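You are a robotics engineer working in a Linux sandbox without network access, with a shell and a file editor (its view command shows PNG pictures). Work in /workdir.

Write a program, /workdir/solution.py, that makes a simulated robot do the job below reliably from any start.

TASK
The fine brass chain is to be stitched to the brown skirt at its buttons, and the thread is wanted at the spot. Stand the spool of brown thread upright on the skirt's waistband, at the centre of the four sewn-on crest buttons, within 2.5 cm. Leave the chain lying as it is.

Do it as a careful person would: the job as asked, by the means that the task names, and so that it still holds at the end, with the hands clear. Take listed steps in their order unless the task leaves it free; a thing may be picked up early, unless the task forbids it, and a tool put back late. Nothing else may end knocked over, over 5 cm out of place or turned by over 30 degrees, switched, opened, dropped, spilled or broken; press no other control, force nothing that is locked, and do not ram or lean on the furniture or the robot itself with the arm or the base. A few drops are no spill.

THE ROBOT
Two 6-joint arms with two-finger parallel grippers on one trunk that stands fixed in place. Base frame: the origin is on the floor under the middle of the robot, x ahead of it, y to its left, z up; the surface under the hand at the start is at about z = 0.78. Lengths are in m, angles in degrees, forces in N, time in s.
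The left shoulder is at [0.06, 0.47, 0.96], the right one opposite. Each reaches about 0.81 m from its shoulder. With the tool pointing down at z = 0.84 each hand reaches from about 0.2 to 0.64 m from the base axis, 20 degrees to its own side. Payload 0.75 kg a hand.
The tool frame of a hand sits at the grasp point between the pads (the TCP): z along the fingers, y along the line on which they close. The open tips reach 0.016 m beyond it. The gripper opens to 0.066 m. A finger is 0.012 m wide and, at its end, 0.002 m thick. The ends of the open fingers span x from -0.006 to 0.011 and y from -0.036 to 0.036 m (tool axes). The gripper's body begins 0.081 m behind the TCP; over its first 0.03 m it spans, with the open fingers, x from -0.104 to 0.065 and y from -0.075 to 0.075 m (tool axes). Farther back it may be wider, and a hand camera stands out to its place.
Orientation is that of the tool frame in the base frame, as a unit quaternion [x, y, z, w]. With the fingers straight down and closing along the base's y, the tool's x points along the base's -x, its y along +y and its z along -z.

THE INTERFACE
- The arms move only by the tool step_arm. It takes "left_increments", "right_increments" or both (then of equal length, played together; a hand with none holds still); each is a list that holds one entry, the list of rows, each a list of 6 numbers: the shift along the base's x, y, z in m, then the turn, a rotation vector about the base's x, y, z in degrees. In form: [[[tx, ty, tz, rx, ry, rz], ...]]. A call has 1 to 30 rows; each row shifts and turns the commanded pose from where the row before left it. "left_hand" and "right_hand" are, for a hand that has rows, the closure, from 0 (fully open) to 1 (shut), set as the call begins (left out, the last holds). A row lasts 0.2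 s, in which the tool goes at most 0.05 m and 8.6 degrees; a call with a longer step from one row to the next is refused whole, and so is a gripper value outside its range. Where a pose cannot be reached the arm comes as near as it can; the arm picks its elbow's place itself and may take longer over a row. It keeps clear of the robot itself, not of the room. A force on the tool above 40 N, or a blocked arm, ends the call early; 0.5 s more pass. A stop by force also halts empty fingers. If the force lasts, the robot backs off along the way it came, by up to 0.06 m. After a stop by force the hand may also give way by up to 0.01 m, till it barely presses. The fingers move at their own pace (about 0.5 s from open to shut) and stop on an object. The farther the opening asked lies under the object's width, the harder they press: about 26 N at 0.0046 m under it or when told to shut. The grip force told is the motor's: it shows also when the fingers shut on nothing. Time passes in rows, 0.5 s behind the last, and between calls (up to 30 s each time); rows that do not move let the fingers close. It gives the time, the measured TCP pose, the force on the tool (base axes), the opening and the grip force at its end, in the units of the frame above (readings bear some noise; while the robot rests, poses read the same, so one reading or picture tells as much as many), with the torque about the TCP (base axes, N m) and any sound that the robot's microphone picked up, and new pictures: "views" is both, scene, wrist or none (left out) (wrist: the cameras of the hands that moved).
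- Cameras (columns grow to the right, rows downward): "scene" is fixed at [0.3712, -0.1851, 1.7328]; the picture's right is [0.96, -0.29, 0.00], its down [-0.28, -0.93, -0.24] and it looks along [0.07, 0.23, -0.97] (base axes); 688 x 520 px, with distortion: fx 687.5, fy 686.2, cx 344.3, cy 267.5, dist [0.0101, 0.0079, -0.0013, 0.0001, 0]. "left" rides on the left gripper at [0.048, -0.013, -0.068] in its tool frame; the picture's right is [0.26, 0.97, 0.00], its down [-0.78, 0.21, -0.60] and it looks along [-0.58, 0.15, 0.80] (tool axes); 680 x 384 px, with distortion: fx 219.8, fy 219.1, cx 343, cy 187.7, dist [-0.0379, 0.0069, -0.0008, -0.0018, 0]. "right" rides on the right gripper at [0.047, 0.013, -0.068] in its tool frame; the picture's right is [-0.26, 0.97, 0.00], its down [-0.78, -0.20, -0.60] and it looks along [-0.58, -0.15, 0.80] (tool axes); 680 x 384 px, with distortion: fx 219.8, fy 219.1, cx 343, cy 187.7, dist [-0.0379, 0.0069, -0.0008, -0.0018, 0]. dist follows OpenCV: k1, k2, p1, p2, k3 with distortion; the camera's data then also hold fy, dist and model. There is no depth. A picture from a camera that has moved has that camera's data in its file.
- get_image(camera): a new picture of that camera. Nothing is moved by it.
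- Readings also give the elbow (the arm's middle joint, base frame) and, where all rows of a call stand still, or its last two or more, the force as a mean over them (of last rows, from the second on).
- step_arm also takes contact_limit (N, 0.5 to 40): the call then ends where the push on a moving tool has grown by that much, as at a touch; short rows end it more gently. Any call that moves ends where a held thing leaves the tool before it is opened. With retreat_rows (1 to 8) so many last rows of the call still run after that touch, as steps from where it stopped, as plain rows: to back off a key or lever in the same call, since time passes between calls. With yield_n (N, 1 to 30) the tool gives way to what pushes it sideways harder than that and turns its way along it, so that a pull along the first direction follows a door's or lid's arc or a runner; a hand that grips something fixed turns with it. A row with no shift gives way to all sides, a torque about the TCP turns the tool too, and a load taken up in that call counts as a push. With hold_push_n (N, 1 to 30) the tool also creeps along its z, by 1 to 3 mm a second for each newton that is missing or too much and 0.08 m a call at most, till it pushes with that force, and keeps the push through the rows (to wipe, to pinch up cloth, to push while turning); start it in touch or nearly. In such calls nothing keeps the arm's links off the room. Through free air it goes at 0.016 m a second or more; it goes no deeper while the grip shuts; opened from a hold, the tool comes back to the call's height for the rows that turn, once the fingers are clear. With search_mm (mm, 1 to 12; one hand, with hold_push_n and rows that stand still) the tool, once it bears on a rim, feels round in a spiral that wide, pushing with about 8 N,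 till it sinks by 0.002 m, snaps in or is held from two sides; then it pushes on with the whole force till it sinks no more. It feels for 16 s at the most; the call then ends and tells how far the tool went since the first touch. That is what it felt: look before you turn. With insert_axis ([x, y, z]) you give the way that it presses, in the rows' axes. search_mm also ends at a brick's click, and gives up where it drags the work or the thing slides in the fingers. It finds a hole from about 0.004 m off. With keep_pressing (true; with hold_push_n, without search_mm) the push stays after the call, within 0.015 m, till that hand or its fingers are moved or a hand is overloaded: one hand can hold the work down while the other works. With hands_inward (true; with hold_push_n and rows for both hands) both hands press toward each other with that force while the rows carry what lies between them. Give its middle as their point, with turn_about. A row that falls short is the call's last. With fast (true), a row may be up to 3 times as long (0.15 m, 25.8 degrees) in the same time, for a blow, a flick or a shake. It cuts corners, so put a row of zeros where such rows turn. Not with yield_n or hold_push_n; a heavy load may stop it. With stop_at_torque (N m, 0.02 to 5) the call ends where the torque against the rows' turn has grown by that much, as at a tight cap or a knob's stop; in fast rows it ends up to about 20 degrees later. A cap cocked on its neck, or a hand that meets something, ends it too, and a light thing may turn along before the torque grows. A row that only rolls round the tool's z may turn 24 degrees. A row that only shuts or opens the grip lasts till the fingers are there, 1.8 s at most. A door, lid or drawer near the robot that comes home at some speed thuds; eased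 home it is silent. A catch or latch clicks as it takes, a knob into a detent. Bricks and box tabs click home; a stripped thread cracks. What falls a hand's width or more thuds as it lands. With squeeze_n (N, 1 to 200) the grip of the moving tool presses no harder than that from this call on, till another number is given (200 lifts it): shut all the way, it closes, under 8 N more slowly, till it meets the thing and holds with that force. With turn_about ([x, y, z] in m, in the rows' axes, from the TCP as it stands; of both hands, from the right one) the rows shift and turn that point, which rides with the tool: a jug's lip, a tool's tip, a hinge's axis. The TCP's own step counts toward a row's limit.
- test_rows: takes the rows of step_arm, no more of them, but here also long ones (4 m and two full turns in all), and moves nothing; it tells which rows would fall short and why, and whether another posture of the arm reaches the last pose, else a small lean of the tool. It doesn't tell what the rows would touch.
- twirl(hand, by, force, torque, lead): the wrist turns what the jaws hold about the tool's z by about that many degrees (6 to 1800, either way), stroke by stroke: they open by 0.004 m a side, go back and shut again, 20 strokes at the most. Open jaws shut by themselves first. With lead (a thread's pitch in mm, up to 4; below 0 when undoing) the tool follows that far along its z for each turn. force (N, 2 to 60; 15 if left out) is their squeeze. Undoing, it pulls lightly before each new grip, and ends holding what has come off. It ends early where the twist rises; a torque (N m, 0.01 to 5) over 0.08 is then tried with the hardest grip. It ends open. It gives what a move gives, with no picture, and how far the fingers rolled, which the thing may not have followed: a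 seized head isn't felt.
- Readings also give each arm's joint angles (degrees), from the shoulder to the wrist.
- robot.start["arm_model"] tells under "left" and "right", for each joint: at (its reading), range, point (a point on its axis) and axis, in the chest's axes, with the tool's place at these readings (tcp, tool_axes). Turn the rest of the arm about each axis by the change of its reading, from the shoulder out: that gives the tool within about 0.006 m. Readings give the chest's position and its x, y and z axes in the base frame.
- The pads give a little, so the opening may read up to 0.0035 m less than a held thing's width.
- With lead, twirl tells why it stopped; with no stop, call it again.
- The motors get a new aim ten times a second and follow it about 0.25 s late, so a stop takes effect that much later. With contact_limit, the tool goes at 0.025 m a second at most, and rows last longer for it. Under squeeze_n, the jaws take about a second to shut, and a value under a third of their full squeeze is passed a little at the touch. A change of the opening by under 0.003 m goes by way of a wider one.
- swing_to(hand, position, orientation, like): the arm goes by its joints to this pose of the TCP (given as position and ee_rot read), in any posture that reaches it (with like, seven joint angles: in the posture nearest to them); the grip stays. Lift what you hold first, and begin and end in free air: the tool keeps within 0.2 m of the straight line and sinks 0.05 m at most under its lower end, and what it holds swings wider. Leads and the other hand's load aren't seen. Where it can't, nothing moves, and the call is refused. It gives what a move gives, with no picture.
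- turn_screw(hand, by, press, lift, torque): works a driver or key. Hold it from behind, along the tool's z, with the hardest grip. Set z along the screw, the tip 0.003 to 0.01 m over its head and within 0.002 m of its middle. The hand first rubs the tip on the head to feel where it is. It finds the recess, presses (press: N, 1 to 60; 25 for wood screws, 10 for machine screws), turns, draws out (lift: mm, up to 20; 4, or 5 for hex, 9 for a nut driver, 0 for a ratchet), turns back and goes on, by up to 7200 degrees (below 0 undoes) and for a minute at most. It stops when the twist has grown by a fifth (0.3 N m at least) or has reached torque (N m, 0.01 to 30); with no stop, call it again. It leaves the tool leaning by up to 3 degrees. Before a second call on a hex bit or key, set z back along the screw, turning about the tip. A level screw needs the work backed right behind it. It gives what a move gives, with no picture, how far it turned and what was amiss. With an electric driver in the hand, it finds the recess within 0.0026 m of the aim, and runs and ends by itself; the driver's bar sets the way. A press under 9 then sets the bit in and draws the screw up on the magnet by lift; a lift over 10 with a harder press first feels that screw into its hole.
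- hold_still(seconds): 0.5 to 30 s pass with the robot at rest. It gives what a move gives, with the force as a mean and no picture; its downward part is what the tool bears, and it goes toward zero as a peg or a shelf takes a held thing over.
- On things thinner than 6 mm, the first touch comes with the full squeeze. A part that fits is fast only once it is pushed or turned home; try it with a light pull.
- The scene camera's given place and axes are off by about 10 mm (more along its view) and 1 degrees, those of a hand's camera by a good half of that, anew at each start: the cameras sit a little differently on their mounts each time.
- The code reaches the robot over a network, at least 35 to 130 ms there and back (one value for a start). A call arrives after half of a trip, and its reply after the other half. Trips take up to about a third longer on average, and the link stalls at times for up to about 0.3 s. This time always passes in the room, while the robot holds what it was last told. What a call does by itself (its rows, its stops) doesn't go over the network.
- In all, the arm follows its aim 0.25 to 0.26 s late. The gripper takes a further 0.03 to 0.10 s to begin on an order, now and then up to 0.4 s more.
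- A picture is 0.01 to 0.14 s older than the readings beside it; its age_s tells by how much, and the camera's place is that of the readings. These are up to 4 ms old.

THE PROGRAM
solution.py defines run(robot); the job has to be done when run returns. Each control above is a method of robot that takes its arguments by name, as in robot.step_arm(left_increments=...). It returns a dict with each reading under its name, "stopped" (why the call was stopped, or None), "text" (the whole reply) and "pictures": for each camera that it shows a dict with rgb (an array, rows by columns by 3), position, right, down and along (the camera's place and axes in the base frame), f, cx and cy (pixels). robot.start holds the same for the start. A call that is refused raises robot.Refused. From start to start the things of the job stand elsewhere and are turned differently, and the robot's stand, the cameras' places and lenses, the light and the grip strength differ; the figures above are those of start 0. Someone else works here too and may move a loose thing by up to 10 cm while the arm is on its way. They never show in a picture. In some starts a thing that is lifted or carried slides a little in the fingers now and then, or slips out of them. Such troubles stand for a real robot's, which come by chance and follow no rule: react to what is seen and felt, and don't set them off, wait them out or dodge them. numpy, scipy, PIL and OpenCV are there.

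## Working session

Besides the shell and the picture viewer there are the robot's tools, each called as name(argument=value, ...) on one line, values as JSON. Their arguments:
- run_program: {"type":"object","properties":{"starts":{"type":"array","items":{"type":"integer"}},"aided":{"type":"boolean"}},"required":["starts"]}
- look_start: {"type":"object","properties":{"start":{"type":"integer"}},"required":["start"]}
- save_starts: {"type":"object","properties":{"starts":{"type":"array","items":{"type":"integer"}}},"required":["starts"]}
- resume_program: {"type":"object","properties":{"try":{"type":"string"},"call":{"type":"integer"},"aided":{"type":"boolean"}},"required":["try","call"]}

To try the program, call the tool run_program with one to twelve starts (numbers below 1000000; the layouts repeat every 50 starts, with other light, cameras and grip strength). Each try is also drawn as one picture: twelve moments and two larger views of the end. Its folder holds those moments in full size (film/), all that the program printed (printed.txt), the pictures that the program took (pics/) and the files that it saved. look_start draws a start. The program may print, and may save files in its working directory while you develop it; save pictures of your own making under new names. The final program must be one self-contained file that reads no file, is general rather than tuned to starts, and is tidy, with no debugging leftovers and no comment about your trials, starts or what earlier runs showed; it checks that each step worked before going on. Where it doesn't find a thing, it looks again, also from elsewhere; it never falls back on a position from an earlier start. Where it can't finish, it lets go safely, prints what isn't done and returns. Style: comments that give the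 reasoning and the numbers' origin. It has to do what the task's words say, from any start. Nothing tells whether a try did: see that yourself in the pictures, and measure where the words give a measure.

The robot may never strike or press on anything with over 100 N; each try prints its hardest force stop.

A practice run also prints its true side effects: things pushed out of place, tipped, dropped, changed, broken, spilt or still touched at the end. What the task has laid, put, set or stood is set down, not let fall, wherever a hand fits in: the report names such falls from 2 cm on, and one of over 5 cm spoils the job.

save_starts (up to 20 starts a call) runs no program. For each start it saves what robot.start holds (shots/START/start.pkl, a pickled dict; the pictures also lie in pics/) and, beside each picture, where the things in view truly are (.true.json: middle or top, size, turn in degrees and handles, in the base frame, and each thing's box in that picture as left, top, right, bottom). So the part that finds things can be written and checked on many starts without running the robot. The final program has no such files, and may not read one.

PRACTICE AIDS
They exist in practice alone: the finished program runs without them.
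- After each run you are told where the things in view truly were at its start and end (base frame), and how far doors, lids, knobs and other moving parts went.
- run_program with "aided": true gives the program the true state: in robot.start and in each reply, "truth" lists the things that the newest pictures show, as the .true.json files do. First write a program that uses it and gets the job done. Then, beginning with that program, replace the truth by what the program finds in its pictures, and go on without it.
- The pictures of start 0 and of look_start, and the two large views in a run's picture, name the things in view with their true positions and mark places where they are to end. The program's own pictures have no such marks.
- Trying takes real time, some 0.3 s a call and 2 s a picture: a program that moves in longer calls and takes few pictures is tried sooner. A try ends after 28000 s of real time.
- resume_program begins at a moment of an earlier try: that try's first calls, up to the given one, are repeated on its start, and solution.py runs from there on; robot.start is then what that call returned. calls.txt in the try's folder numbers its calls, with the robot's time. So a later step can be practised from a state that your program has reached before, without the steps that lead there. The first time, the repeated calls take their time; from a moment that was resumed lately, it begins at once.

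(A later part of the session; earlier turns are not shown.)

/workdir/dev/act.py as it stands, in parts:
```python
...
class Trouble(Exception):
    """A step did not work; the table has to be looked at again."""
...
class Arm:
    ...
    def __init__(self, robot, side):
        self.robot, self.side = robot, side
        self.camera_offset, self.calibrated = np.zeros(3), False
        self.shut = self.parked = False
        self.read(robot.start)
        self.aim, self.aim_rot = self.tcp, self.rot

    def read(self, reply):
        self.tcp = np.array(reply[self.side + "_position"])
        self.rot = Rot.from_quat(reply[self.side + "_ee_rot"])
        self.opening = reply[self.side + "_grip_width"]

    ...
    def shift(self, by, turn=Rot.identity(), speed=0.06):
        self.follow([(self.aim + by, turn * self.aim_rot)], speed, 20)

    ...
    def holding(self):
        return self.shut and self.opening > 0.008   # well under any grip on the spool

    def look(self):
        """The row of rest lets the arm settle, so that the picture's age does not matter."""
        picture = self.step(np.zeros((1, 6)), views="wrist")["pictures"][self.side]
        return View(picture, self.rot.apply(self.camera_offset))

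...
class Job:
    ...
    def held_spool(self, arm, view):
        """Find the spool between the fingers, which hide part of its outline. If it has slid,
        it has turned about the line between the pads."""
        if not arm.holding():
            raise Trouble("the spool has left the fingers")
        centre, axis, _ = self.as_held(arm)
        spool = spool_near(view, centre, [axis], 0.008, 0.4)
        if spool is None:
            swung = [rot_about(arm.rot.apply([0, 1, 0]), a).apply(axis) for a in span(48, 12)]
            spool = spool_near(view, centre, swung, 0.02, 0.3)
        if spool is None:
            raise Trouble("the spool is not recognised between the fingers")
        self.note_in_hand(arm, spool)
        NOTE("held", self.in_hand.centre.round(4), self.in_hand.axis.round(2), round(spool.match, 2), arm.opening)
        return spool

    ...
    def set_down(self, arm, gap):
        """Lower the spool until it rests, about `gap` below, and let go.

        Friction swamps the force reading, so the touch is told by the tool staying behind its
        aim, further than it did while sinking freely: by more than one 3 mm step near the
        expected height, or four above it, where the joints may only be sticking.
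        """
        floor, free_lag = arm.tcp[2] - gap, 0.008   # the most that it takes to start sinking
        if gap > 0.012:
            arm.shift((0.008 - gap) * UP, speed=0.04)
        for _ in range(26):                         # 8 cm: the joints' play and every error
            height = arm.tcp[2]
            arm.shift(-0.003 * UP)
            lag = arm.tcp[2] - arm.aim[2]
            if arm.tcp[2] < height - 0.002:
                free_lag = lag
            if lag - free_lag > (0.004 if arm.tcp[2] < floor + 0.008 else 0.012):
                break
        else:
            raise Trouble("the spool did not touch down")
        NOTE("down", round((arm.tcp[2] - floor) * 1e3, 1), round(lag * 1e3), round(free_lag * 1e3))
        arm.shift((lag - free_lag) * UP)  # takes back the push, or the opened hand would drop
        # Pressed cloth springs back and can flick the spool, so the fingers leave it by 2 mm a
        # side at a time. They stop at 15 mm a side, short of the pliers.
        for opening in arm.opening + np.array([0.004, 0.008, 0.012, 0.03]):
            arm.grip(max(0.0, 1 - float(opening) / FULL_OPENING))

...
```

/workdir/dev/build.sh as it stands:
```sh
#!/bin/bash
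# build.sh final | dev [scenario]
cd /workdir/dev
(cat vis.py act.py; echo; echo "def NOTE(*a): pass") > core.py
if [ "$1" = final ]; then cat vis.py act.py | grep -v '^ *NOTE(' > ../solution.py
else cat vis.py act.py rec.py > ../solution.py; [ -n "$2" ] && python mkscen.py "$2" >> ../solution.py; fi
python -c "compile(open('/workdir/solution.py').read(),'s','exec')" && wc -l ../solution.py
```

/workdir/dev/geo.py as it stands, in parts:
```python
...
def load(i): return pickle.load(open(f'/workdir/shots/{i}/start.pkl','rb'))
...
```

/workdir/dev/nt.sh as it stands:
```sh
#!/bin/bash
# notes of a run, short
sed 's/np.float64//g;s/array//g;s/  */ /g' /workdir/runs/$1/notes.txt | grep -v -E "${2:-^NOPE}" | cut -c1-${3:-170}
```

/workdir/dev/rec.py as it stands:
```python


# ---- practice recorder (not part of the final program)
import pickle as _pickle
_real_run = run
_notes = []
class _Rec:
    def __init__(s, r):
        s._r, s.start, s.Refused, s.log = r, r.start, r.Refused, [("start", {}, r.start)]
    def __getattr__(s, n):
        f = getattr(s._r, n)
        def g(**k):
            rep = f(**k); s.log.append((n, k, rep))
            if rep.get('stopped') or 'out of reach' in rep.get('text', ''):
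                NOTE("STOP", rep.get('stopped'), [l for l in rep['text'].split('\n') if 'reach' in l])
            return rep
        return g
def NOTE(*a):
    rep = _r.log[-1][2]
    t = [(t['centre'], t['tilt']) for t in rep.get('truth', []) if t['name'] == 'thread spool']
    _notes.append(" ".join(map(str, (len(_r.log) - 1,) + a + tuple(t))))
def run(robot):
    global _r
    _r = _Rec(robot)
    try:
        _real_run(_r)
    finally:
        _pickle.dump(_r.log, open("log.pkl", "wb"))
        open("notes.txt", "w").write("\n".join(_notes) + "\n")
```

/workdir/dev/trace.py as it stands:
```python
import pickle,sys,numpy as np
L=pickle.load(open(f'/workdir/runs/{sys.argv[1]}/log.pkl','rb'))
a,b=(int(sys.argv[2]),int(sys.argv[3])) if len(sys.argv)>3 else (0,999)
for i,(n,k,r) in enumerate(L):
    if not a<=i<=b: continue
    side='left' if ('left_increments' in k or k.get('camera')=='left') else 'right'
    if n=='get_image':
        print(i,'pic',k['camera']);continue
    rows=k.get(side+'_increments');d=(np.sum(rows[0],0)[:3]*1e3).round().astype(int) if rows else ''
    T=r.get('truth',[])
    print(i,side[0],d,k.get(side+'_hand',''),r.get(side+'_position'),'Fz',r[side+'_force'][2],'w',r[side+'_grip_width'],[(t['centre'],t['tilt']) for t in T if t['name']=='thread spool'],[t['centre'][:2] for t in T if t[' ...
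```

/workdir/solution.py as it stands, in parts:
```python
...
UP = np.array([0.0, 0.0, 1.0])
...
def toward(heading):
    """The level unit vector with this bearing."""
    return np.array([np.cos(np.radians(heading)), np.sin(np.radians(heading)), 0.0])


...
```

run_program(starts=[0,1,2,3], aided=true)

```text
start 0: the program ran to its end; ended at 549 s after 219 calls; force stops 0; side effects: thread brown tipped; thread brown was dropped, not set down; thread spool was let fall 23 cm into its place; picture: runs/028_start0/film.png
truly, at the start (base frame, m): thread spool middle [0.42, 0.136, 0.801], turned -3.0 degrees; gathered skirt middle [0.742, -0.105, 0.786], its own corners [[0.598, 0.048, 0.789], [0.614, -0.262, 0.789], [0.997, -0.377, 0.783], [0.99, 0.156, 0.783]], 100% lying open; fine brass chain middle [0.668, -0.038, 0.788]; sewn crest button middle [0.62, -0.061, 0.786], turned -89.0 degrees; sewn crest button middle [0.627, -0.155, 0.787], turned -93.0 degrees; spare crest button middle [0.515, 0.26, 0.785], turned 40.0 degrees; sewn crest button middle [0.655, -0.059, 0.786], turned -58.0 degrees; sewn crest button middle [0.661, -0.154, 0.786], turned -97.0 degrees; spare crest button middle [0.53, 0.3, 0.785], turned -70.0 degrees; spare crest button middle [0.585, 0.31, 0.785], turned -150.0 degrees; chain-nose pliers middle [0.714, 0.014, 0.788], turned -103.0 degrees; chain-nose pliers grip middle [0.714, -0.222, 0.788], turned to 20.8 degrees (shut 21.0, open 0.0); chain-nose pliers middle [0.73, -0.205, 0.787], turned 135.0 degrees
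truly, at the end (base frame, m): thread spool middle [0.255, -0.447, 0.794], turned 169.0 degrees; gathered skirt middle [0.742, -0.106, 0.786], its own corners [[0.598, 0.047, 0.79], [0.614, -0.262, 0.788], [0.997, -0.377, 0.783], [0.989, 0.155, 0.783]], 100% lying open; fine brass chain middle [0.668, -0.039, 0.788]; spare crest button middle [0.515, 0.26, 0.785], turned 40.0 degrees; spare crest button middle [0.53, 0.3, 0.785], turned -70.0 degrees; spare crest button middle [0.585, 0.31, 0.785], turned -150.0 degrees; white dish middle [0.54, 0.46, 0.79], turned -90.0 degrees; large cog charm middle [0.585, -0.485, 0.783], turned -90.0 degrees; sewn crest button middle [0.627, -0.156, 0.787], turned -93.0 degrees
truly, parts that move: chain-nose pliers grip turns from 21 (shut) to 0 (open) degrees: 20.8 at the start, 20.8 to 20.8 on the way, 20.8 at the end; chain-nose pliers grip turns from 17 (shut) to 0 (open) degrees: 17 at the start, 17 to 17 on the way, 17 at the end; chain-nose pliers grip turns from 17 (shut) to 0 (open) degrees: 17 at the start, 17 to 17 on the way, 17 at the end; chain-nose pliers grip turns from 21 (shut) to 0 (open) degrees: 20.8 at the start, 20.8 to 20.8 on the way, 20.8 at the end; chain-nose pliers grip turns from 21 (shut) to 0 (open) degrees: 20.8 at the start, 20.8 to 20.8 on the way, 20.8 at the end; chain-nose pliers grip turns from 17 (shut) to 0 (open) degrees: 17 at the start, 17 to 17 on the way, 17 at the end
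Trouble: the right arm stopped: stopped in row 1 (right hand): the held thing left the tool; the commanded pose is now the measured one.
Trouble: no camera shows the spool.
Trouble: no camera shows the spool.
Trouble: no camera shows the spool.
Trouble: no camera shows the spool.
Trouble: no camera shows the spool.
Trouble: no camera shows the spool.
Trouble: no camera shows the spool.
Trouble: no camera shows the spool.
Trouble: no camera shows the spool.
Trouble: no camera shows the spool.
Trouble: no camera shows the spool.
Trouble: no camera shows the spool.
Not done: the spool was not seen standing at the centre of the four buttons.

start 1: the program ran to its end; ended at 206 s after 134 calls; force stops 0; side effects: none; picture: runs/028_start1/film.png
truly, at the start (base frame, m): thread spool middle [0.443, -0.079, 0.801], turned -92.0 degrees; gathered skirt middle [0.792, -0.155, 0.786], its own corners [[0.648, -0.002, 0.789], [0.664, -0.312, 0.789], [1.047, -0.427, 0.783], [1.04, 0.105, 0.783]], 100% lying open; fine brass chain middle [0.718, -0.088, 0.788]; sewn crest button middle [0.677, -0.205, 0.787], turned -93.0 degrees; spare crest button middle [0.565, 0.21, 0.785], turned 40.0 degrees; sewn crest button middle [0.67, -0.111, 0.786], turned -89.0 degrees; sewn crest button middle [0.711, -0.204, 0.786], turned -97.0 degrees; spare crest button middle [0.58, 0.25, 0.785], turned -70.0 degrees
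truly, at the end (base frame, m): thread spool middle [0.698, -0.152, 0.805], turned 82.0 degrees; gathered skirt middle [0.792, -0.155, 0.786], its own corners [[0.648, -0.002, 0.789], [0.664, -0.312, 0.788], [1.047, -0.427, 0.783], [1.04, 0.105, 0.783]], 100% lying open; fine brass chain middle [0.718, -0.088, 0.788]; spare crest button middle [0.565, 0.21, 0.785], turned 40.0 degrees; spare crest button middle [0.58, 0.25, 0.785], turned -70.0 degrees; white dish middle [0.59, 0.41, 0.79], turned -90.0 degrees; spare crest button middle [0.635, 0.26, 0.785], turned -150.0 degrees
truly, parts that move: chain-nose pliers grip turns from 21 (shut) to 0 (open) degrees: 20.8 at the start, 20.8 to 20.8 on the way, 20.8 at the end; chain-nose pliers grip turns from 17 (shut) to 0 (open) degrees: 17 at the start, 17 to 17 on the way, 17 at the end; chain-nose pliers grip turns from 21 (shut) to 0 (open) degrees: 20.8 at the start, 20.8 to 20.8 on the way, 20.8 at the end; chain-nose pliers grip turns from 17 (shut) to 0 (open) degrees: 17 at the start, 17 to 17 on the way, 17 at the end
Done: the spool stands 9 mm from the buttons' centre.

start 2: the program crashed; ended at 32 s after 16 calls; force stops 0; side effects: thread brown tipped; thread brown is still touched; picture: runs/028_start2/film.png
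truly, at the start (base frame, m): thread spool middle [0.338, -0.028, 0.801], turned 84.0 degrees; gathered skirt middle [0.742, -0.105, 0.786], its own corners [[0.598, 0.048, 0.789], [0.614, -0.261, 0.789], [0.997, -0.377, 0.783], [0.99, 0.156, 0.783]], 100% lying open; fine brass chain middle [0.668, -0.038, 0.788]; spare crest button middle [0.515, 0.26, 0.785], turned 40.0 degrees; spare crest button middle [0.53, 0.3, 0.785], turned -70.0 degrees; spare crest button middle [0.585, 0.31, 0.785], turned -150.0 degrees; sewn crest button middle [0.62, -0.061, 0.786], turned -89.0 degrees; sewn crest button middle [0.655, -0.059, 0.786], turned -58.0 degrees; chain-nose pliers middle [0.714, 0.014, 0.788], turned -103.0 degrees; white dish middle [0.54, 0.46, 0.79], turned -90.0 degrees; sewn crest button middle [0.627, -0.155, 0.787], turned -93.0 degrees; marking chalk middle [0.723, 0.283, 0.786], turned -70.0 degrees; chain-nose pliers grip middle [0.735, 0.011, 0.788], turned to 17.0 degrees (shut 17.0, open 0.0); sewn crest button middle [0.661, -0.154, 0.786], turned -97.0 degrees
truly, at the end (base frame, m): thread spool middle [0.4, -0.048, 0.847], turned 73.0 degrees; gathered skirt middle [0.742, -0.105, 0.786], its own corners [[0.598, 0.048, 0.789], [0.614, -0.261, 0.789], [0.997, -0.377, 0.783], [0.99, 0.156, 0.783]], 100% lying open; fine brass chain middle [0.668, -0.038, 0.788]; sewn crest button middle [0.62, -0.061, 0.786], turned -89.0 degrees; sewn crest button middle [0.627, -0.155, 0.787], turned -93.0 degrees; sewn crest button middle [0.655, -0.059, 0.786], turned -58.0 degrees; sewn crest button middle [0.661, -0.154, 0.786], turned -97.0 degrees; chain-nose pliers middle [0.714, 0.014, 0.788], turned -103.0 degrees; spare crest button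 middle [0.515, 0.26, 0.785], turned 40.0 degrees; spare crest button middle [0.53, 0.3, 0.785], turned -70.0 degrees; chain-nose pliers grip middle [0.735, 0.011, 0.788], turned to 17.0 degrees (shut 17.0, open 0.0); chain-nose pliers grip middle [0.714, -0.221, 0.788], turned to 20.8 degrees (shut 21.0, open 0.0); chain-nose pliers middle [0.73, -0.205, 0.787], turned 135.0 degrees; spare crest button middle [0.585, 0.31, 0.785], turned -150.0 degrees; white dish middle [0.54, 0.46, 0.79], turned -90.0 degrees; gridded craft mat middle [0.785, -0.1, 0.781], turned -90.0 degrees
truly, parts that move: chain-nose pliers grip turns from 17 (shut) to 0 (open) degrees: 17 at the start, 17 to 17 on the way, 17 at the end; chain-nose pliers grip turns from 21 (shut) to 0 (open) degrees: 20.8 at the start, 20.8 to 20.8 on the way, 20.8 at the end; chain-nose pliers grip turns from 17 (shut) to 0 (open) degrees: 17 at the start, 17 to 17 on the way, 17 at the end
Traceback (most recent call last):
  File "solution.py", line 1097, in run
    _real_run(_r)
    ~~~~~~~~~^^^^
  File "solution.py", line 1130, in _real_run
    arm.shift(np.array([0, 0, -0.002 - 0.7 * (arm.aim[2] - arm.tcp[2])]), Rot.from_rotvec(a * np.array([np.cos(h), np.sin(h), 0]), degrees=True))
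    ~~~~~~~~~^^^^^^^^^^^^^^^^^^^^^^^^^^^^^^^^^^^^^^^^^^^^^^^^^^^^^^^^^^^^^^^^^^^^^^^^^^^^^^^^^^^^^^^^^^^^^^^^^^^^^^^^^^^^^^^^^^^^^^^^^^^^^^^^^^^^
  File "solution.py", line 659, in shift
    self.follow([(self.aim + by, turn * self.aim_rot)], speed, 20)
    ~~~~~~~~~~~^^^^^^^^^^^^^^^^^^^^^^^^^^^^^^^^^^^^^^^^^^^^^^^^^^^
  File "solution.py", line 655, in follow
    self.step(rows[first:first + 30])
    ~~~~~~~~~^^^^^^^^^^^^^^^^^^^^^^^^
  File "solution.py", line 636, in step
    raise Trouble(f"the {self.side} arm stopped: {reply['stopped'] or 'out of reach'}")
<run_path>.Trouble: the right arm stopped: out of reach

start 3: the program crashed; ended at 36 s after 18 calls; force stops 0; side effects: thread brown tipped; thread brown is still touched; picture: runs/028_start3/film.png
truly, at the start (base frame, m): thread spool middle [0.339, 0.045, 0.801], turned 10.0 degrees; gathered skirt middle [0.742, -0.105, 0.786], its own corners [[0.598, 0.048, 0.789], [0.614, -0.261, 0.789], [0.997, -0.377, 0.783], [0.99, 0.156, 0.783]], 100% lying open; fine brass chain middle [0.668, -0.038, 0.788]; spare crest button middle [0.515, 0.26, 0.785], turned 40.0 degrees; sewn crest button middle [0.627, -0.155, 0.787], turned -93.0 degrees; sewn crest button middle [0.661, -0.154, 0.786], turned -97.0 degrees; spare crest button middle [0.53, 0.3, 0.785], turned -70.0 degrees; sewn crest button middle [0.62, -0.061, 0.786], turned -89.0 degrees; large cog charm middle [0.585, -0.485, 0.783], turned -90.0 degrees; chain-nose pliers grip middle [0.714, -0.221, 0.788], turned to 20.8 degrees (shut 21.0, open 0.0); sewn crest button middle [0.655, -0.059, 0.786], turned -58.0 degrees; spare crest button middle [0.585, 0.31, 0.785], turned -150.0 degrees; chain-nose pliers middle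 [0.73, -0.205, 0.787], turned 135.0 degrees; large cog charm middle [0.64, -0.492, 0.783], turned -40.0 degrees; small cog charm middle [0.61, -0.518, 0.783], turned -65.0 degrees; chain-nose pliers middle [0.714, 0.014, 0.788], turned -103.0 degrees
truly, at the end (base frame, m): thread spool middle [0.463, -0.15, 0.83], turned 57.0 degrees; gathered skirt middle [0.742, -0.105, 0.786], its own corners [[0.598, 0.048, 0.789], [0.614, -0.261, 0.789], [0.997, -0.377, 0.783], [0.99, 0.156, 0.783]], 100% lying open; fine brass chain middle [0.668, -0.038, 0.788]; sewn crest button middle [0.627, -0.155, 0.787], turned -93.0 degrees; sewn crest button middle [0.62, -0.061, 0.786], turned -89.0 degrees; sewn crest button middle [0.661, -0.154, 0.786], turned -97.0 degrees; sewn crest button middle [0.655, -0.059, 0.786], turned -58.0 degrees; chain-nose pliers grip middle [0.714, -0.221, 0.788], turned to 20.8 degrees (shut 21.0, open 0.0); chain-nose pliers middle [0.73, -0.205, 0.787], turned 135.0 degrees; chain-nose pliers middle [0.714, 0.014, 0.788], turned -103.0 degrees; chain-nose pliers grip middle [0.735, 0.011, 0.788], turned to 17.0 degrees (shut 17.0, open 0.0); spare crest button middle [0.515, 0.26, 0.785], turned 40.0 degrees; spare crest button middle [0.53, 0.3, 0.785], turned -70.0 degrees; gridded craft mat middle [0.785, -0.1, 0.781], turned -90.0 degrees; large cog charm middle [0.585, -0.485, 0.783], turned -90.0 degrees; spare crest button middle [0.585, 0.31, 0.785], turned -150.0 degrees
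truly, parts that move: chain-nose pliers grip turns from 21 (shut) to 0 (open) degrees: 20.8 at the start, 20.8 to 20.8 on the way, 20.8 at the end; chain-nose pliers grip turns from 17 (shut) to 0 (open) degrees: 17 at the start, 17 to 17 on the way, 17 at the end; chain-nose pliers grip turns from 17 (shut) to 0 (open) degrees: 17 at the start, 17 to 17 on the way, 17 at the end; chain-nose pliers grip turns from 21 (shut) to 0 (open) degrees: 20.8 at the start, 20.8 to 20.8 on the way, 20.8 at the end
Traceback (most recent call last):
  File "solution.py", line 1097, in run
    _real_run(_r)
    ~~~~~~~~~^^^^
  File "solution.py", line 1125, in _real_run
    arm.shift(np.array([0, 0, -0.002 - 0.5 * (arm.aim[2] - arm.tcp[2])]), rot_about(arm.aim_rot.apply(UP), a))
    ~~~~~~~~~^^^^^^^^^^^^^^^^^^^^^^^^^^^^^^^^^^^^^^^^^^^^^^^^^^^^^^^^^^^^^^^^^^^^^^^^^^^^^^^^^^^^^^^^^^^^^^^^^
  File "solution.py", line 659, in shift
    self.follow([(self.aim + by, turn * self.aim_rot)], speed, 20)
    ~~~~~~~~~~~^^^^^^^^^^^^^^^^^^^^^^^^^^^^^^^^^^^^^^^^^^^^^^^^^^^
  File "solution.py", line 655, in follow
    self.step(rows[first:first + 30])
    ~~~~~~~~~^^^^^^^^^^^^^^^^^^^^^^^^
  File "solution.py", line 636, in step
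    raise Trouble(f"the {self.side} arm stopped: {reply['stopped'] or 'out of reach'}")
<run_path>.Trouble: the right arm stopped: out of reach
```

```bash
cd /workdir/dev; ./nt.sh 028_start0 "leg|buttons|calib|place" 200 | head -24; python trace.py 028_start0 24 42 | cut -c1-130;  echo; ./nt.sh 028_start1 "leg|table|buttons|calib|pick|place" 130
```

```text
3 table 184250 [(([0.393, 0.148, 0.803]), ([-0., -0., 1.]), (0.94))] ([0.42, 0.136, 0.801], 0)
6 pick [0.426 0.131 0.796] [0.05 0.02 1. ] 0.91 miss [ 7.8 -40.5 68.7] ([0.42, 0.136, 0.801], 0)
8 pick [0.426 0.131 0.802] [0.07 0.03 1. ] 0.79 miss [-11.6 -0.8 44.3] ([0.42, 0.136, 0.801], 0)
10 pick [0.426 0.132 0.803] [0.06 0.01 1. ] 0.81 miss [-0.5 4. -2.2] ([0.42, 0.136, 0.801], 0)
12 pick [0.426 0.132 0.803] [0.06 0.01 1. ] 0.79 miss [-0.9 0.9 -2.9] ([0.42, 0.136, 0.801], 0)
16 held [0.0046 0.0005 0.0052] [-0.73 -0.06 -0.68] 0.64 0.0219 ([0.416, 0.132, 0.831], 3)
23 SCENARIO READY ([0.649, -0.102, 0.797], 90)
29 table 4897 [None, (([ 0.625, -0.089, 0.798]), ([-0.09, 1. , 0. ]), (0.69))] ([0.649, -0.102, 0.797], 90)
29 survey [ 0.625 -0.089 0.798] [-0.09 1. 0. ] 0.69 [ 0.617 -0.095 0.788] [0.008 0.001 0. ] 0.0097 [[0.36, 0.1], [0.36, -0.1]] ([0.649, -0.102, 0.797], 90)
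30 grip right -29 45 ([0.649, -0.102, 0.797], 90)
32 pick [ 0.641 -0.112 0.792] [-0. 1. 0.02] 0.77 miss [ -1.3 -24.5 76.3] ([0.649, -0.102, 0.797], 90)
34 pick [ 0.651 -0.113 0.792] [-0.03 1. 0.04] 0.77 miss [-14.5 -1.3 55.2] ([0.649, -0.102, 0.797], 90)
36 pick [ 0.653 -0.11 0.793] [-0.02 1. 0.04] 0.7 miss [-3.2 0.7 -0.7] ([0.649, -0.102, 0.797], 90)
41 STOP stopped in row 1 (right hand): the held thing left the tool; the commanded pose is now the measured one [] ([0.643, -0.112, 0.797], 90)
49 down 10.7 24 11 ([0.644, -0.111, 0.796], 90)
60 table 3572 [None, None] ([0.289, -0.296, 1.027], 91)
62 table 23474 [None, None] ([0.315, -0.078, 0.947], 91)
62 wrist survey None [ 0.603 -0.113 0.788] ([0.315, -0.078, 0.947], 91)
66 table 32725 [None, None] ([0.484, -0.147, 0.946], 90)
66 wrist survey None [ 0.603 -0.113 0.788] ([0.484, -0.147, 0.946], 90)
70 table 25006 [None, None] ([0.382, -0.331, 0.951], 90)
70 wrist survey None [ 0.603 -0.113 0.788] ([0.382, -0.331, 0.951], 90)
75 table 29573 [None, None] ([0.255, -0.447, 0.794], 90)
75 wrist survey None [ 0.603 -0.113 0.788] ([0.255, -0.447, 0.794], 90)
24 r [ 0  0 45]  [0.5824, -0.1179, 0.8873] Fz -9.0 w 0.0359 [([0.649, -0.102, 0.797], 90)] [[0.742, -0.105]] 
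25 r [0 0 6]  [0.5828, -0.1175, 0.8935] Fz -8.8 w 0.0359 [([0.649, -0.102, 0.797], 90)] [[0.742, -0.105]] 
26 r [0 0 0] 0.0 [0.5824, -0.1164, 0.8948] Fz -7.5 w 0.066 [([0.649, -0.102, 0.797], 90)] [[0.742, -0.105]] 
27 r [-153 -103   48]  [0.4353, -0.217, 0.9576] Fz -3.7 w 0.066 [([0.649, -0.102, 0.797], 90)] [[0.742, -0.105]] 
28 r [-133  -81   60]  [0.3051, -0.2971, 1.029] Fz 2.7 w 0.066 [([0.649, -0.102, 0.797], 90)] [[0.742, -0.105]] 
29 pic scene

14 held [0.0085 0.0002 0.0066] [-0.71 -0.02 -0.71] 0.69 0.0224 ([0.442, -0.082, 0.831], 2)
21 SCENARIO READY ([0.72, -0.161, 0.797], 90)
27 survey [ 0.719 -0.162 0.796] [0.85 0.53 0.02] 0.65 [ 0.692 -0.158 0.788] [0.008 0.001 0. ] 0.0282 [[0.36, 0.1], [0.36, -0.1]] (
28 grip right 7 45 ([0.72, -0.161, 0.797], 90)
39 held [ 0.0084 -0.0001 0.0077] [-0.71 -0.02 0.71] 0.74 0.0156 ([0.715, -0.162, 0.829], 93)
40 held [ 0.008 -0.0004 0.0074] [-0.71 -0.03 0.71] 0.71 0.0156 ([0.715, -0.162, 0.83], 92)
40 hole False 90.0 ([0.715, -0.162, 0.83], 92)
54 down 1.4 8 2 ([0.364, -0.1, 0.794], 90)
65 survey [ 0.367 -0.097 0.796] [-0.76 0.63 0.13] 0.88 [ 0.691 -0.158 0.788] [0.008 0.001 0. ] 0.3296 [[0.36, 0.1], [0.36, -0.06]]
66 grip right -90 45 ([0.365, -0.097, 0.794], 90)
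76 held [ 0.0099 -0.0019 0.0109] [ 0.57 0.09 -0.82] 0.86 0.0156 ([0.362, -0.102, 0.823], 93)
77 held [ 0.0096 -0.0019 0.0109] [ 0.58 0.08 -0.81] 0.8 0.0156 ([0.362, -0.102, 0.824], 93)
77 hole True -90.0 ([0.362, -0.102, 0.824], 93)
87 down 0.7 6 2 ([0.351, -0.051, 0.804], 13)
98 survey [ 0.36 -0.056 0.803] [ 0.01 -0. 1. ] 0.81 [ 0.691 -0.158 0.788] [0.008 0.001 0. ] 0.3465 [[0.36, 0.1], [0.36, -0.14]] ([
99 grip right 25 45 ([0.357, -0.055, 0.801], 0)
109 held [ 0.008 -0. 0.0063] [-0.7 -0. -0.71] 0.7 0.0224 ([0.357, -0.058, 0.833], 1)
115 held [ 0.0079 -0.0001 0.0065] [-0.71 -0.01 -0.71] 0.6 0.0224 ([0.663, -0.168, 0.832], 2)
117 held [ 0.0079 -0.0001 0.0063] [-0.71 -0.01 -0.7 ] 0.67 0.0224 ([0.697, -0.155, 0.826], 2)
123 down -0.1 -1 -6 ([0.698, -0.155, 0.805], 2)
134 survey [ 0.698 -0.153 0.803] [ 0. -0. 1.] 0.94 [ 0.691 -0.158 0.788] [0.008 0.001 0. ] 0.0086 [[0.36, 0.1], [0.36, -0.1]] ([0.Traceback (most recent call last):
  File "/workdir/dev/trace.py", line 11, in <module>
    print(i,side[0],d,k.get(side+'_hand',''),r.get(side+'_position'),'Fz',r[side+'_force'][2],'w',r[side+'_grip_width'],[(t['centre'],t['tilt']) for t in T if t['name']=='thread spool'],[t['centre'][:2] for t in T if t['name']=='gathered skirt'],r['stopped'] or '')
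                                                                          ~^^^^^^^^^^^^^^^
KeyError: 'right_force'
```

```bash
cd /workdir/dev; sed -i "s/    if n=='get_image':/    if n=='test_rows': continue\n    if n=='get_image':/" trace.py; python trace.py 028_start0 36 62 | cut -c1-120; python - <<'E'
import pickle,cv2,numpy as np
L=pickle.load(open('/workdir/runs/028_start0/log.pkl','rb'))
print(L[41][2]['text'][:600])
ims=[L[k][2]['pictures']['right']['rgb'][...,::-1] for k in (34,36,62,66)]
cv2.imwrite('z.png',np.vstack([np.hstack(ims[:2]),np.hstack(ims[2:])]))
E
```

```text
36 r [0 0 0]  [0.6507, -0.1112, 0.8034] Fz 5.1 w 0.066 [([0.649, -0.102, 0.797], 90)] [[0.742, -0.105]] 
37 r [0 0 0] 1 [0.6522, -0.1113, 0.8042] Fz 2.9 w 0.0435 [([0.65, -0.102, 0.798], 90)] [[0.742, -0.105]] 
38 r [ 0  0 30]  [0.6482, -0.1147, 0.8063] Fz -10.1 w 0.0435 [([0.646, -0.106, 0.801], 89)] [[0.742, -0.105]] 
39 r [ 0  0 28]  [0.6467, -0.1155, 0.83] Fz -8.6 w 0.0435 [([0.645, -0.107, 0.824], 89)] [[0.742, -0.105]] 
40 r [0 0 4]  [0.6463, -0.116, 0.8327] Fz -8.3 w 0.0442 [([0.644, -0.11, 0.803], 85)] [[0.742, -0.105]] 
41 r [0 0 0]  [0.6464, -0.1145, 0.8351] Fz -1.2 w 0.0097 [([0.643, -0.112, 0.797], 90)] [[0.742, -0.105]] stopped in row
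42 r [  0   0 -23]  [0.6479, -0.1135, 0.8255] Fz 3.7 w 0.0 [([0.643, -0.112, 0.797], 90)] [[0.742, -0.105]] 
43 r [ 0  0 -3]  [0.6481, -0.1136, 0.8228] Fz 5.5 w 0.0 [([0.643, -0.112, 0.797], 90)] [[0.742, -0.105]] 
44 r [ 0  0 -3]  [0.6473, -0.1139, 0.8178] Fz 4.6 w 0.0 [([0.643, -0.112, 0.797], 90)] [[0.742, -0.105]] 
45 r [ 0  0 -3]  [0.6478, -0.1138, 0.816] Fz 5.4 w 0.0 [([0.643, -0.112, 0.797], 90)] [[0.742, -0.105]] 
46 r [ 0  0 -3]  [0.6486, -0.1137, 0.8154] Fz 7.1 w 0.0 [([0.643, -0.112, 0.796], 90)] [[0.742, -0.105]] 
47 r [ 0  0 -3]  [0.649, -0.1135, 0.8151] Fz 7.4 w 0.0 [([0.643, -0.112, 0.797], 90)] [[0.742, -0.105]] 
48 r [ 0  0 -3]  [0.6496, -0.1128, 0.8153] Fz 7.1 w 0.0 [([0.644, -0.111, 0.797], 90)] [[0.742, -0.105]] 
49 r [ 0  0 -3]  [0.6501, -0.1128, 0.815] Fz 10.7 w 0.0 [([0.644, -0.111, 0.796], 90)] [[0.742, -0.105]] 
50 r [ 0  0 12]  [0.6496, -0.1127, 0.8151] Fz 3.3 w 0.0 [([0.644, -0.111, 0.796], 90)] [[0.742, -0.105]] 
51 r [0 0 0] 0.9393939393939394 [0.6494, -0.1138, 0.8145] Fz 4.4 w 0.0039 [([0.642, -0.11, 0.797], 89)] [[0.742, -0.106]
52 r [0 0 0] 0.8787878787878788 [0.6497, -0.1142, 0.8146] Fz 4.7 w 0.0078 [([0.641, -0.108, 0.797], 89)] [[0.742, -0.106
53 r [0 0 0] 0.8181818181818181 [0.6497, -0.1142, 0.8147] Fz 4.0 w 0.0117 [([0.641, -0.106, 0.797], 89)] [[0.742, -0.106
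54 r [0 0 0] 0.5454545454545454 [0.6498, -0.1142, 0.8154] Fz 4.4 w 0.0173 [([0.641, -0.107, 0.797], 88)] [[0.742, -0.106
55 r [ 0  0 45]  [0.6431, -0.1185, 0.8222] Fz -9.2 w 0.0175 [([0.634, -0.113, 0.804], 86)] [[0.742, -0.106]] 
56 r [ 0  0 38]  [0.6451, -0.1171, 0.8614] Fz -8.2 w 0.0175 [([0.636, -0.112, 0.844], 86)] [[0.742, -0.106]] 
57 r [0 0 0] 0.0 [0.645, -0.1159, 0.8675] Fz -5.6 w 0.0179 [([0.636, -0.11, 0.849], 86)] [[0.742, -0.106]] 
58 r [-202 -122   84]  [0.4503, -0.2308, 0.9691] Fz -1.1 w 0.0186 [([0.432, -0.232, 0.957], 90)] [[0.742, -0.106]] 
59 r [-145  -63   60]  [0.3061, -0.2957, 1.0396] Fz 3.2 w 0.0189 [([0.289, -0.296, 1.027], 91)] [[0.742, -0.106]] 
60 pic scene
61 r [ 30 220 -80]  [0.3339, -0.0803, 0.9621] Fz -2.7 w 0.0191 [([0.315, -0.078, 0.947], 91)] [[0.742, -0.106]] 
62 r [0 0 0]  [0.333, -0.0797, 0.962] Fz -1.4 w 0.0191 [([0.315, -0.078, 0.947], 91)] [[0.742, -0.106]] 
clock: 71.8
left_position: [0.299, 0.3006, 1.0327]
left_ee_rot: [-0.001, 1.0, -0.002, 0.0]
left_force: [1.9, -1.9, 2.9]
left_mean force: [1.2, -1.44, 0.18]
left_moment: [0.24, 0.41, 0.05]
left_grip_width: 0.066
left_finger_force: 0.1
left_joint angles: [35.2, -12.3, 0.0, 108.7, 0.2, 83.5, 35.2]
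left_elbow: [0.0549, 0.4731, 1.2661]
right_position: [0.6464, -0.1145, 0.8351]
right_ee_rot: [-0.053, 0.931, 0.011, 0.362]
right_force: [-5.0, -4.1, -1.2]
right_mean force: [-1.95, -1.9, -8.29]
right_moment: [0.02, -0.15, 0.08]
right_grip_width: 0.0097
right_finger_force: 0.0
right_joint angles: [37.2, 
```

View /workdir/dev/z.png

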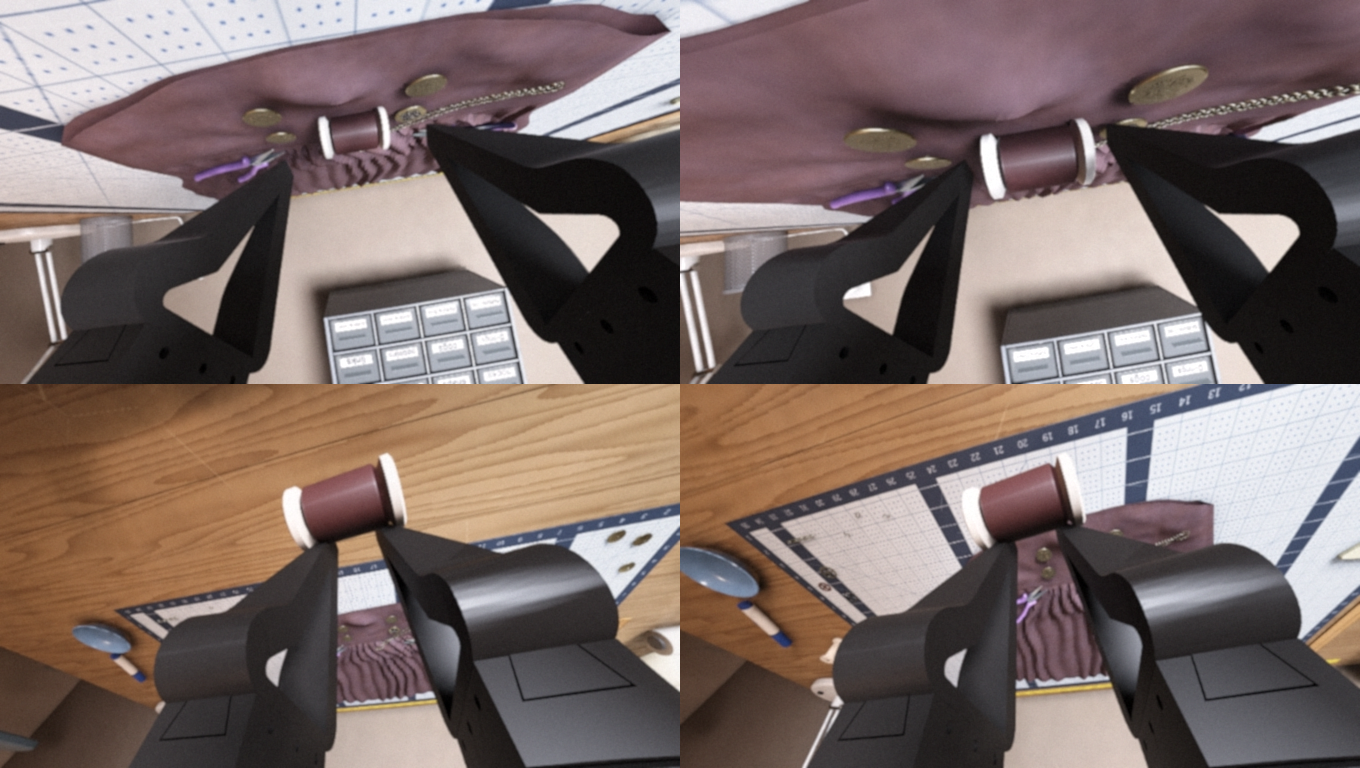

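```bash
cd /workdir/dev; python - <<'E'
s=open('act.py').read()
old='''            self.aim, self.aim_rot = self.tcp, self.rot
            raise Trouble(f"the {self.side} arm stopped'''
new='''            self.aim, self.aim_rot = self.tcp, self.rot
            self.read(self.robot.hold_still(seconds=1))   # emptied fingers take that long to shut
            raise Trouble(f"the {self.side} arm stopped'''
assert old in s; s=s.replace(old,new)
old='''            arm.shift(-0.003 * UP)
'''
new='''            arm.shift(-0.003 * UP)
            arm.check_hold()
'''
assert old in s; s=s.replace(old,new)
old='''    def look(self):
'''
new='''    def check_hold(self):
        if not self.holding():
            raise Trouble("the fingers are empty")

    def look(self):
'''
assert old in s; s=s.replace(old,new)
old='''        if not arm.holding():
            raise Trouble("the spool has left the fingers")
'''
assert old in s; s=s.replace(old,"        arm.check_hold()\n")
old='''        if not arm.holding():
            raise Trouble("the fingers shut on nothing")
'''
assert old in s; s=s.replace(old,"        arm.check_hold()\n")
open('act.py','w').write(s)
E
cat > patch_ends.py <<'E'

_lying = lying_grips
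_first = [True]
def lying_grips(spool, top):
    g = _lying(spool, top)
    if _first[0]:
        _first[0] = False
        g = sorted(g, key=lambda k: abs(spool.axis @ toward(k.heading)) > 0.7)
    return g
E
./build.sh dev "{0:(0.61,-0.10,999,80),2:(0.61,-0.12,999,80),3:(0.52,-0.10,999,75)}"; cat patch_ends.py >> ../solution.py
```

```text
1140 ../solution.py
```

run_program(starts=[0,2,3], aided=true)

```text
start 0: the program ran to its end; ended at 105 s after 69 calls; force stops 0; side effects: none; picture: runs/029_start0/film.png
truly, at the start (base frame, m): thread spool middle [0.42, 0.136, 0.801], turned -3.0 degrees; gathered skirt middle [0.742, -0.105, 0.786], its own corners [[0.598, 0.048, 0.789], [0.614, -0.262, 0.789], [0.997, -0.377, 0.783], [0.99, 0.156, 0.783]], 100% lying open; fine brass chain middle [0.668, -0.038, 0.788]; sewn crest button middle [0.62, -0.061, 0.786], turned -89.0 degrees; sewn crest button middle [0.627, -0.155, 0.787], turned -93.0 degrees; spare crest button middle [0.515, 0.26, 0.785], turned 40.0 degrees; sewn crest button middle [0.655, -0.059, 0.786], turned -58.0 degrees; sewn crest button middle [0.661, -0.154, 0.786], turned -97.0 degrees; spare crest button middle [0.53, 0.3, 0.785], turned -70.0 degrees; spare crest button middle [0.585, 0.31, 0.785], turned -150.0 degrees; chain-nose pliers middle [0.714, 0.014, 0.788], turned -103.0 degrees; chain-nose pliers grip middle [0.714, -0.222, 0.788], turned to 20.8 degrees (shut 21.0, open 0.0); chain-nose pliers middle [0.73, -0.205, 0.787], turned 135.0 degrees
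truly, at the end (base frame, m): thread spool middle [0.649, -0.106, 0.805], turned -119.0 degrees; gathered skirt middle [0.742, -0.105, 0.786], its own corners [[0.598, 0.048, 0.789], [0.614, -0.262, 0.789], [0.997, -0.377, 0.783], [0.99, 0.156, 0.783]], 100% lying open; fine brass chain middle [0.668, -0.038, 0.788]; spare crest button middle [0.515, 0.26, 0.785], turned 40.0 degrees; spare crest button middle [0.53, 0.3, 0.785], turned -70.0 degrees; white dish middle [0.54, 0.46, 0.79], turned -90.0 degrees; spare crest button middle [0.585, 0.31, 0.785], turned -150.0 degrees; large cog charm middle [0.585, -0.485, 0.783], turned -90.0 degrees; sewn crest button middle [0.627, -0.155, 0.787], turned -93.0 degrees
truly, parts that move: chain-nose pliers grip turns from 21 (shut) to 0 (open) degrees: 20.8 at the start, 20.8 to 20.8 on the way, 20.8 at the end; chain-nose pliers grip turns from 17 (shut) to 0 (open) degrees: 17 at the start, 17 to 17 on the way, 17 at the end; chain-nose pliers grip turns from 17 (shut) to 0 (open) degrees: 17 at the start, 17 to 17 on the way, 17 at the end; chain-nose pliers grip turns from 21 (shut) to 0 (open) degrees: 20.8 at the start, 20.8 to 20.8 on the way, 20.8 at the end
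Done: the spool stands 9 mm from the buttons' centre.

start 2: the program ran to its end; ended at 279 s after 180 calls; force stops 0; side effects: none; picture: runs/029_start2/film.png
truly, at the start (base frame, m): thread spool middle [0.338, -0.028, 0.801], turned 84.0 degrees; gathered skirt middle [0.742, -0.105, 0.786], its own corners [[0.598, 0.048, 0.789], [0.614, -0.261, 0.789], [0.997, -0.377, 0.783], [0.99, 0.156, 0.783]], 100% lying open; fine brass chain middle [0.668, -0.038, 0.788]; spare crest button middle [0.515, 0.26, 0.785], turned 40.0 degrees; spare crest button middle [0.53, 0.3, 0.785], turned -70.0 degrees; spare crest button middle [0.585, 0.31, 0.785], turned -150.0 degrees; sewn crest button middle [0.62, -0.061, 0.786], turned -89.0 degrees; sewn crest button middle [0.655, -0.059, 0.786], turned -58.0 degrees; chain-nose pliers middle [0.714, 0.014, 0.788], turned -103.0 degrees; white dish middle [0.54, 0.46, 0.79], turned -90.0 degrees; sewn crest button middle [0.627, -0.155, 0.787], turned -93.0 degrees; marking chalk middle [0.723, 0.283, 0.786], turned -70.0 degrees; chain-nose pliers grip middle [0.735, 0.011, 0.788], turned to 17.0 degrees (shut 17.0, open 0.0); sewn crest button middle [0.661, -0.154, 0.786], turned -97.0 degrees
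truly, at the end (base frame, m): thread spool middle [0.651, -0.11, 0.805], turned 43.0 degrees; gathered skirt middle [0.742, -0.105, 0.786], its own corners [[0.598, 0.048, 0.789], [0.614, -0.261, 0.789], [0.997, -0.377, 0.783], [0.99, 0.156, 0.783]], 100% lying open; fine brass chain middle [0.668, -0.038, 0.788]; spare crest button middle [0.515, 0.26, 0.785], turned 40.0 degrees; spare crest button middle [0.53, 0.3, 0.785], turned -70.0 degrees; spare crest button middle [0.585, 0.31, 0.785], turned -150.0 degrees; white dish middle [0.54, 0.46, 0.79], turned -90.0 degrees; large cog charm middle [0.585, -0.485, 0.783], turned -90.0 degrees; sewn crest button middle [0.627, -0.155, 0.787], turned -93.0 degrees
truly, parts that move: chain-nose pliers grip turns from 17 (shut) to 0 (open) degrees: 17 at the start, 17 to 17 on the way, 17 at the end; chain-nose pliers grip turns from 21 (shut) to 0 (open) degrees: 20.8 at the start, 20.8 to 20.8 on the way, 20.8 at the end; chain-nose pliers grip turns from 17 (shut) to 0 (open) degrees: 17 at the start, 17 to 17 on the way, 17 at the end; chain-nose pliers grip turns from 21 (shut) to 0 (open) degrees: 20.8 at the start, 20.8 to 20.8 on the way, 20.8 at the end
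Trouble: the right arm stopped: stopped in row 4 (right hand): the held thing left the tool; the commanded pose is now the measured one.
Done: the spool stands 10 mm from the buttons' centre.

start 3: the program ran to its end; ended at 271 s after 175 calls; force stops 0; side effects: none; picture: runs/029_start3/film.png
truly, at the start (base frame, m): thread spool middle [0.339, 0.045, 0.801], turned 10.0 degrees; gathered skirt middle [0.742, -0.105, 0.786], its own corners [[0.598, 0.048, 0.789], [0.614, -0.261, 0.789], [0.997, -0.377, 0.783], [0.99, 0.156, 0.783]], 100% lying open; fine brass chain middle [0.668, -0.038, 0.788]; spare crest button middle [0.515, 0.26, 0.785], turned 40.0 degrees; sewn crest button middle [0.627, -0.155, 0.787], turned -93.0 degrees; sewn crest button middle [0.661, -0.154, 0.786], turned -97.0 degrees; spare crest button middle [0.53, 0.3, 0.785], turned -70.0 degrees; sewn crest button middle [0.62, -0.061, 0.786], turned -89.0 degrees; large cog charm middle [0.585, -0.485, 0.783], turned -90.0 degrees; chain-nose pliers grip middle [0.714, -0.221, 0.788], turned to 20.8 degrees (shut 21.0, open 0.0); sewn crest button middle [0.655, -0.059, 0.786], turned -58.0 degrees; spare crest button middle [0.585, 0.31, 0.785], turned -150.0 degrees; chain-nose pliers middle [0.73, -0.205, 0.787], turned 135.0 degrees; large cog charm middle [0.64, -0.492, 0.783], turned -40.0 degrees; small cog charm middle [0.61, -0.518, 0.783], turned -65.0 degrees; chain-nose pliers middle [0.714, 0.014, 0.788], turned -103.0 degrees
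truly, at the end (base frame, m): thread spool middle [0.653, -0.109, 0.806], turned 16.0 degrees; gathered skirt middle [0.742, -0.105, 0.786], its own corners [[0.598, 0.048, 0.789], [0.614, -0.261, 0.789], [0.997, -0.377, 0.783], [0.99, 0.156, 0.783]], 100% lying open; fine brass chain middle [0.668, -0.038, 0.788]; spare crest button middle [0.515, 0.26, 0.785], turned 40.0 degrees; spare crest button middle [0.53, 0.3, 0.785], turned -70.0 degrees; spare crest button middle [0.585, 0.31, 0.785], turned -150.0 degrees; white dish middle [0.54, 0.46, 0.79], turned -90.0 degrees; large cog charm middle [0.585, -0.485, 0.783], turned -90.0 degrees; sewn crest button middle [0.627, -0.155, 0.787], turned -93.0 degrees
truly, parts that move: chain-nose pliers grip turns from 21 (shut) to 0 (open) degrees: 20.8 at the start, 20.8 to 20.8 on the way, 20.8 at the end; chain-nose pliers grip turns from 17 (shut) to 0 (open) degrees: 17 at the start, 17 to 17 on the way, 17 at the end; chain-nose pliers grip turns from 17 (shut) to 0 (open) degrees: 17 at the start, 17 to 17 on the way, 17 at the end; chain-nose pliers grip turns from 21 (shut) to 0 (open) degrees: 20.8 at the start, 20.8 to 20.8 on the way, 20.8 at the end
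Done: the spool stands 11 mm from the buttons' centre.
```

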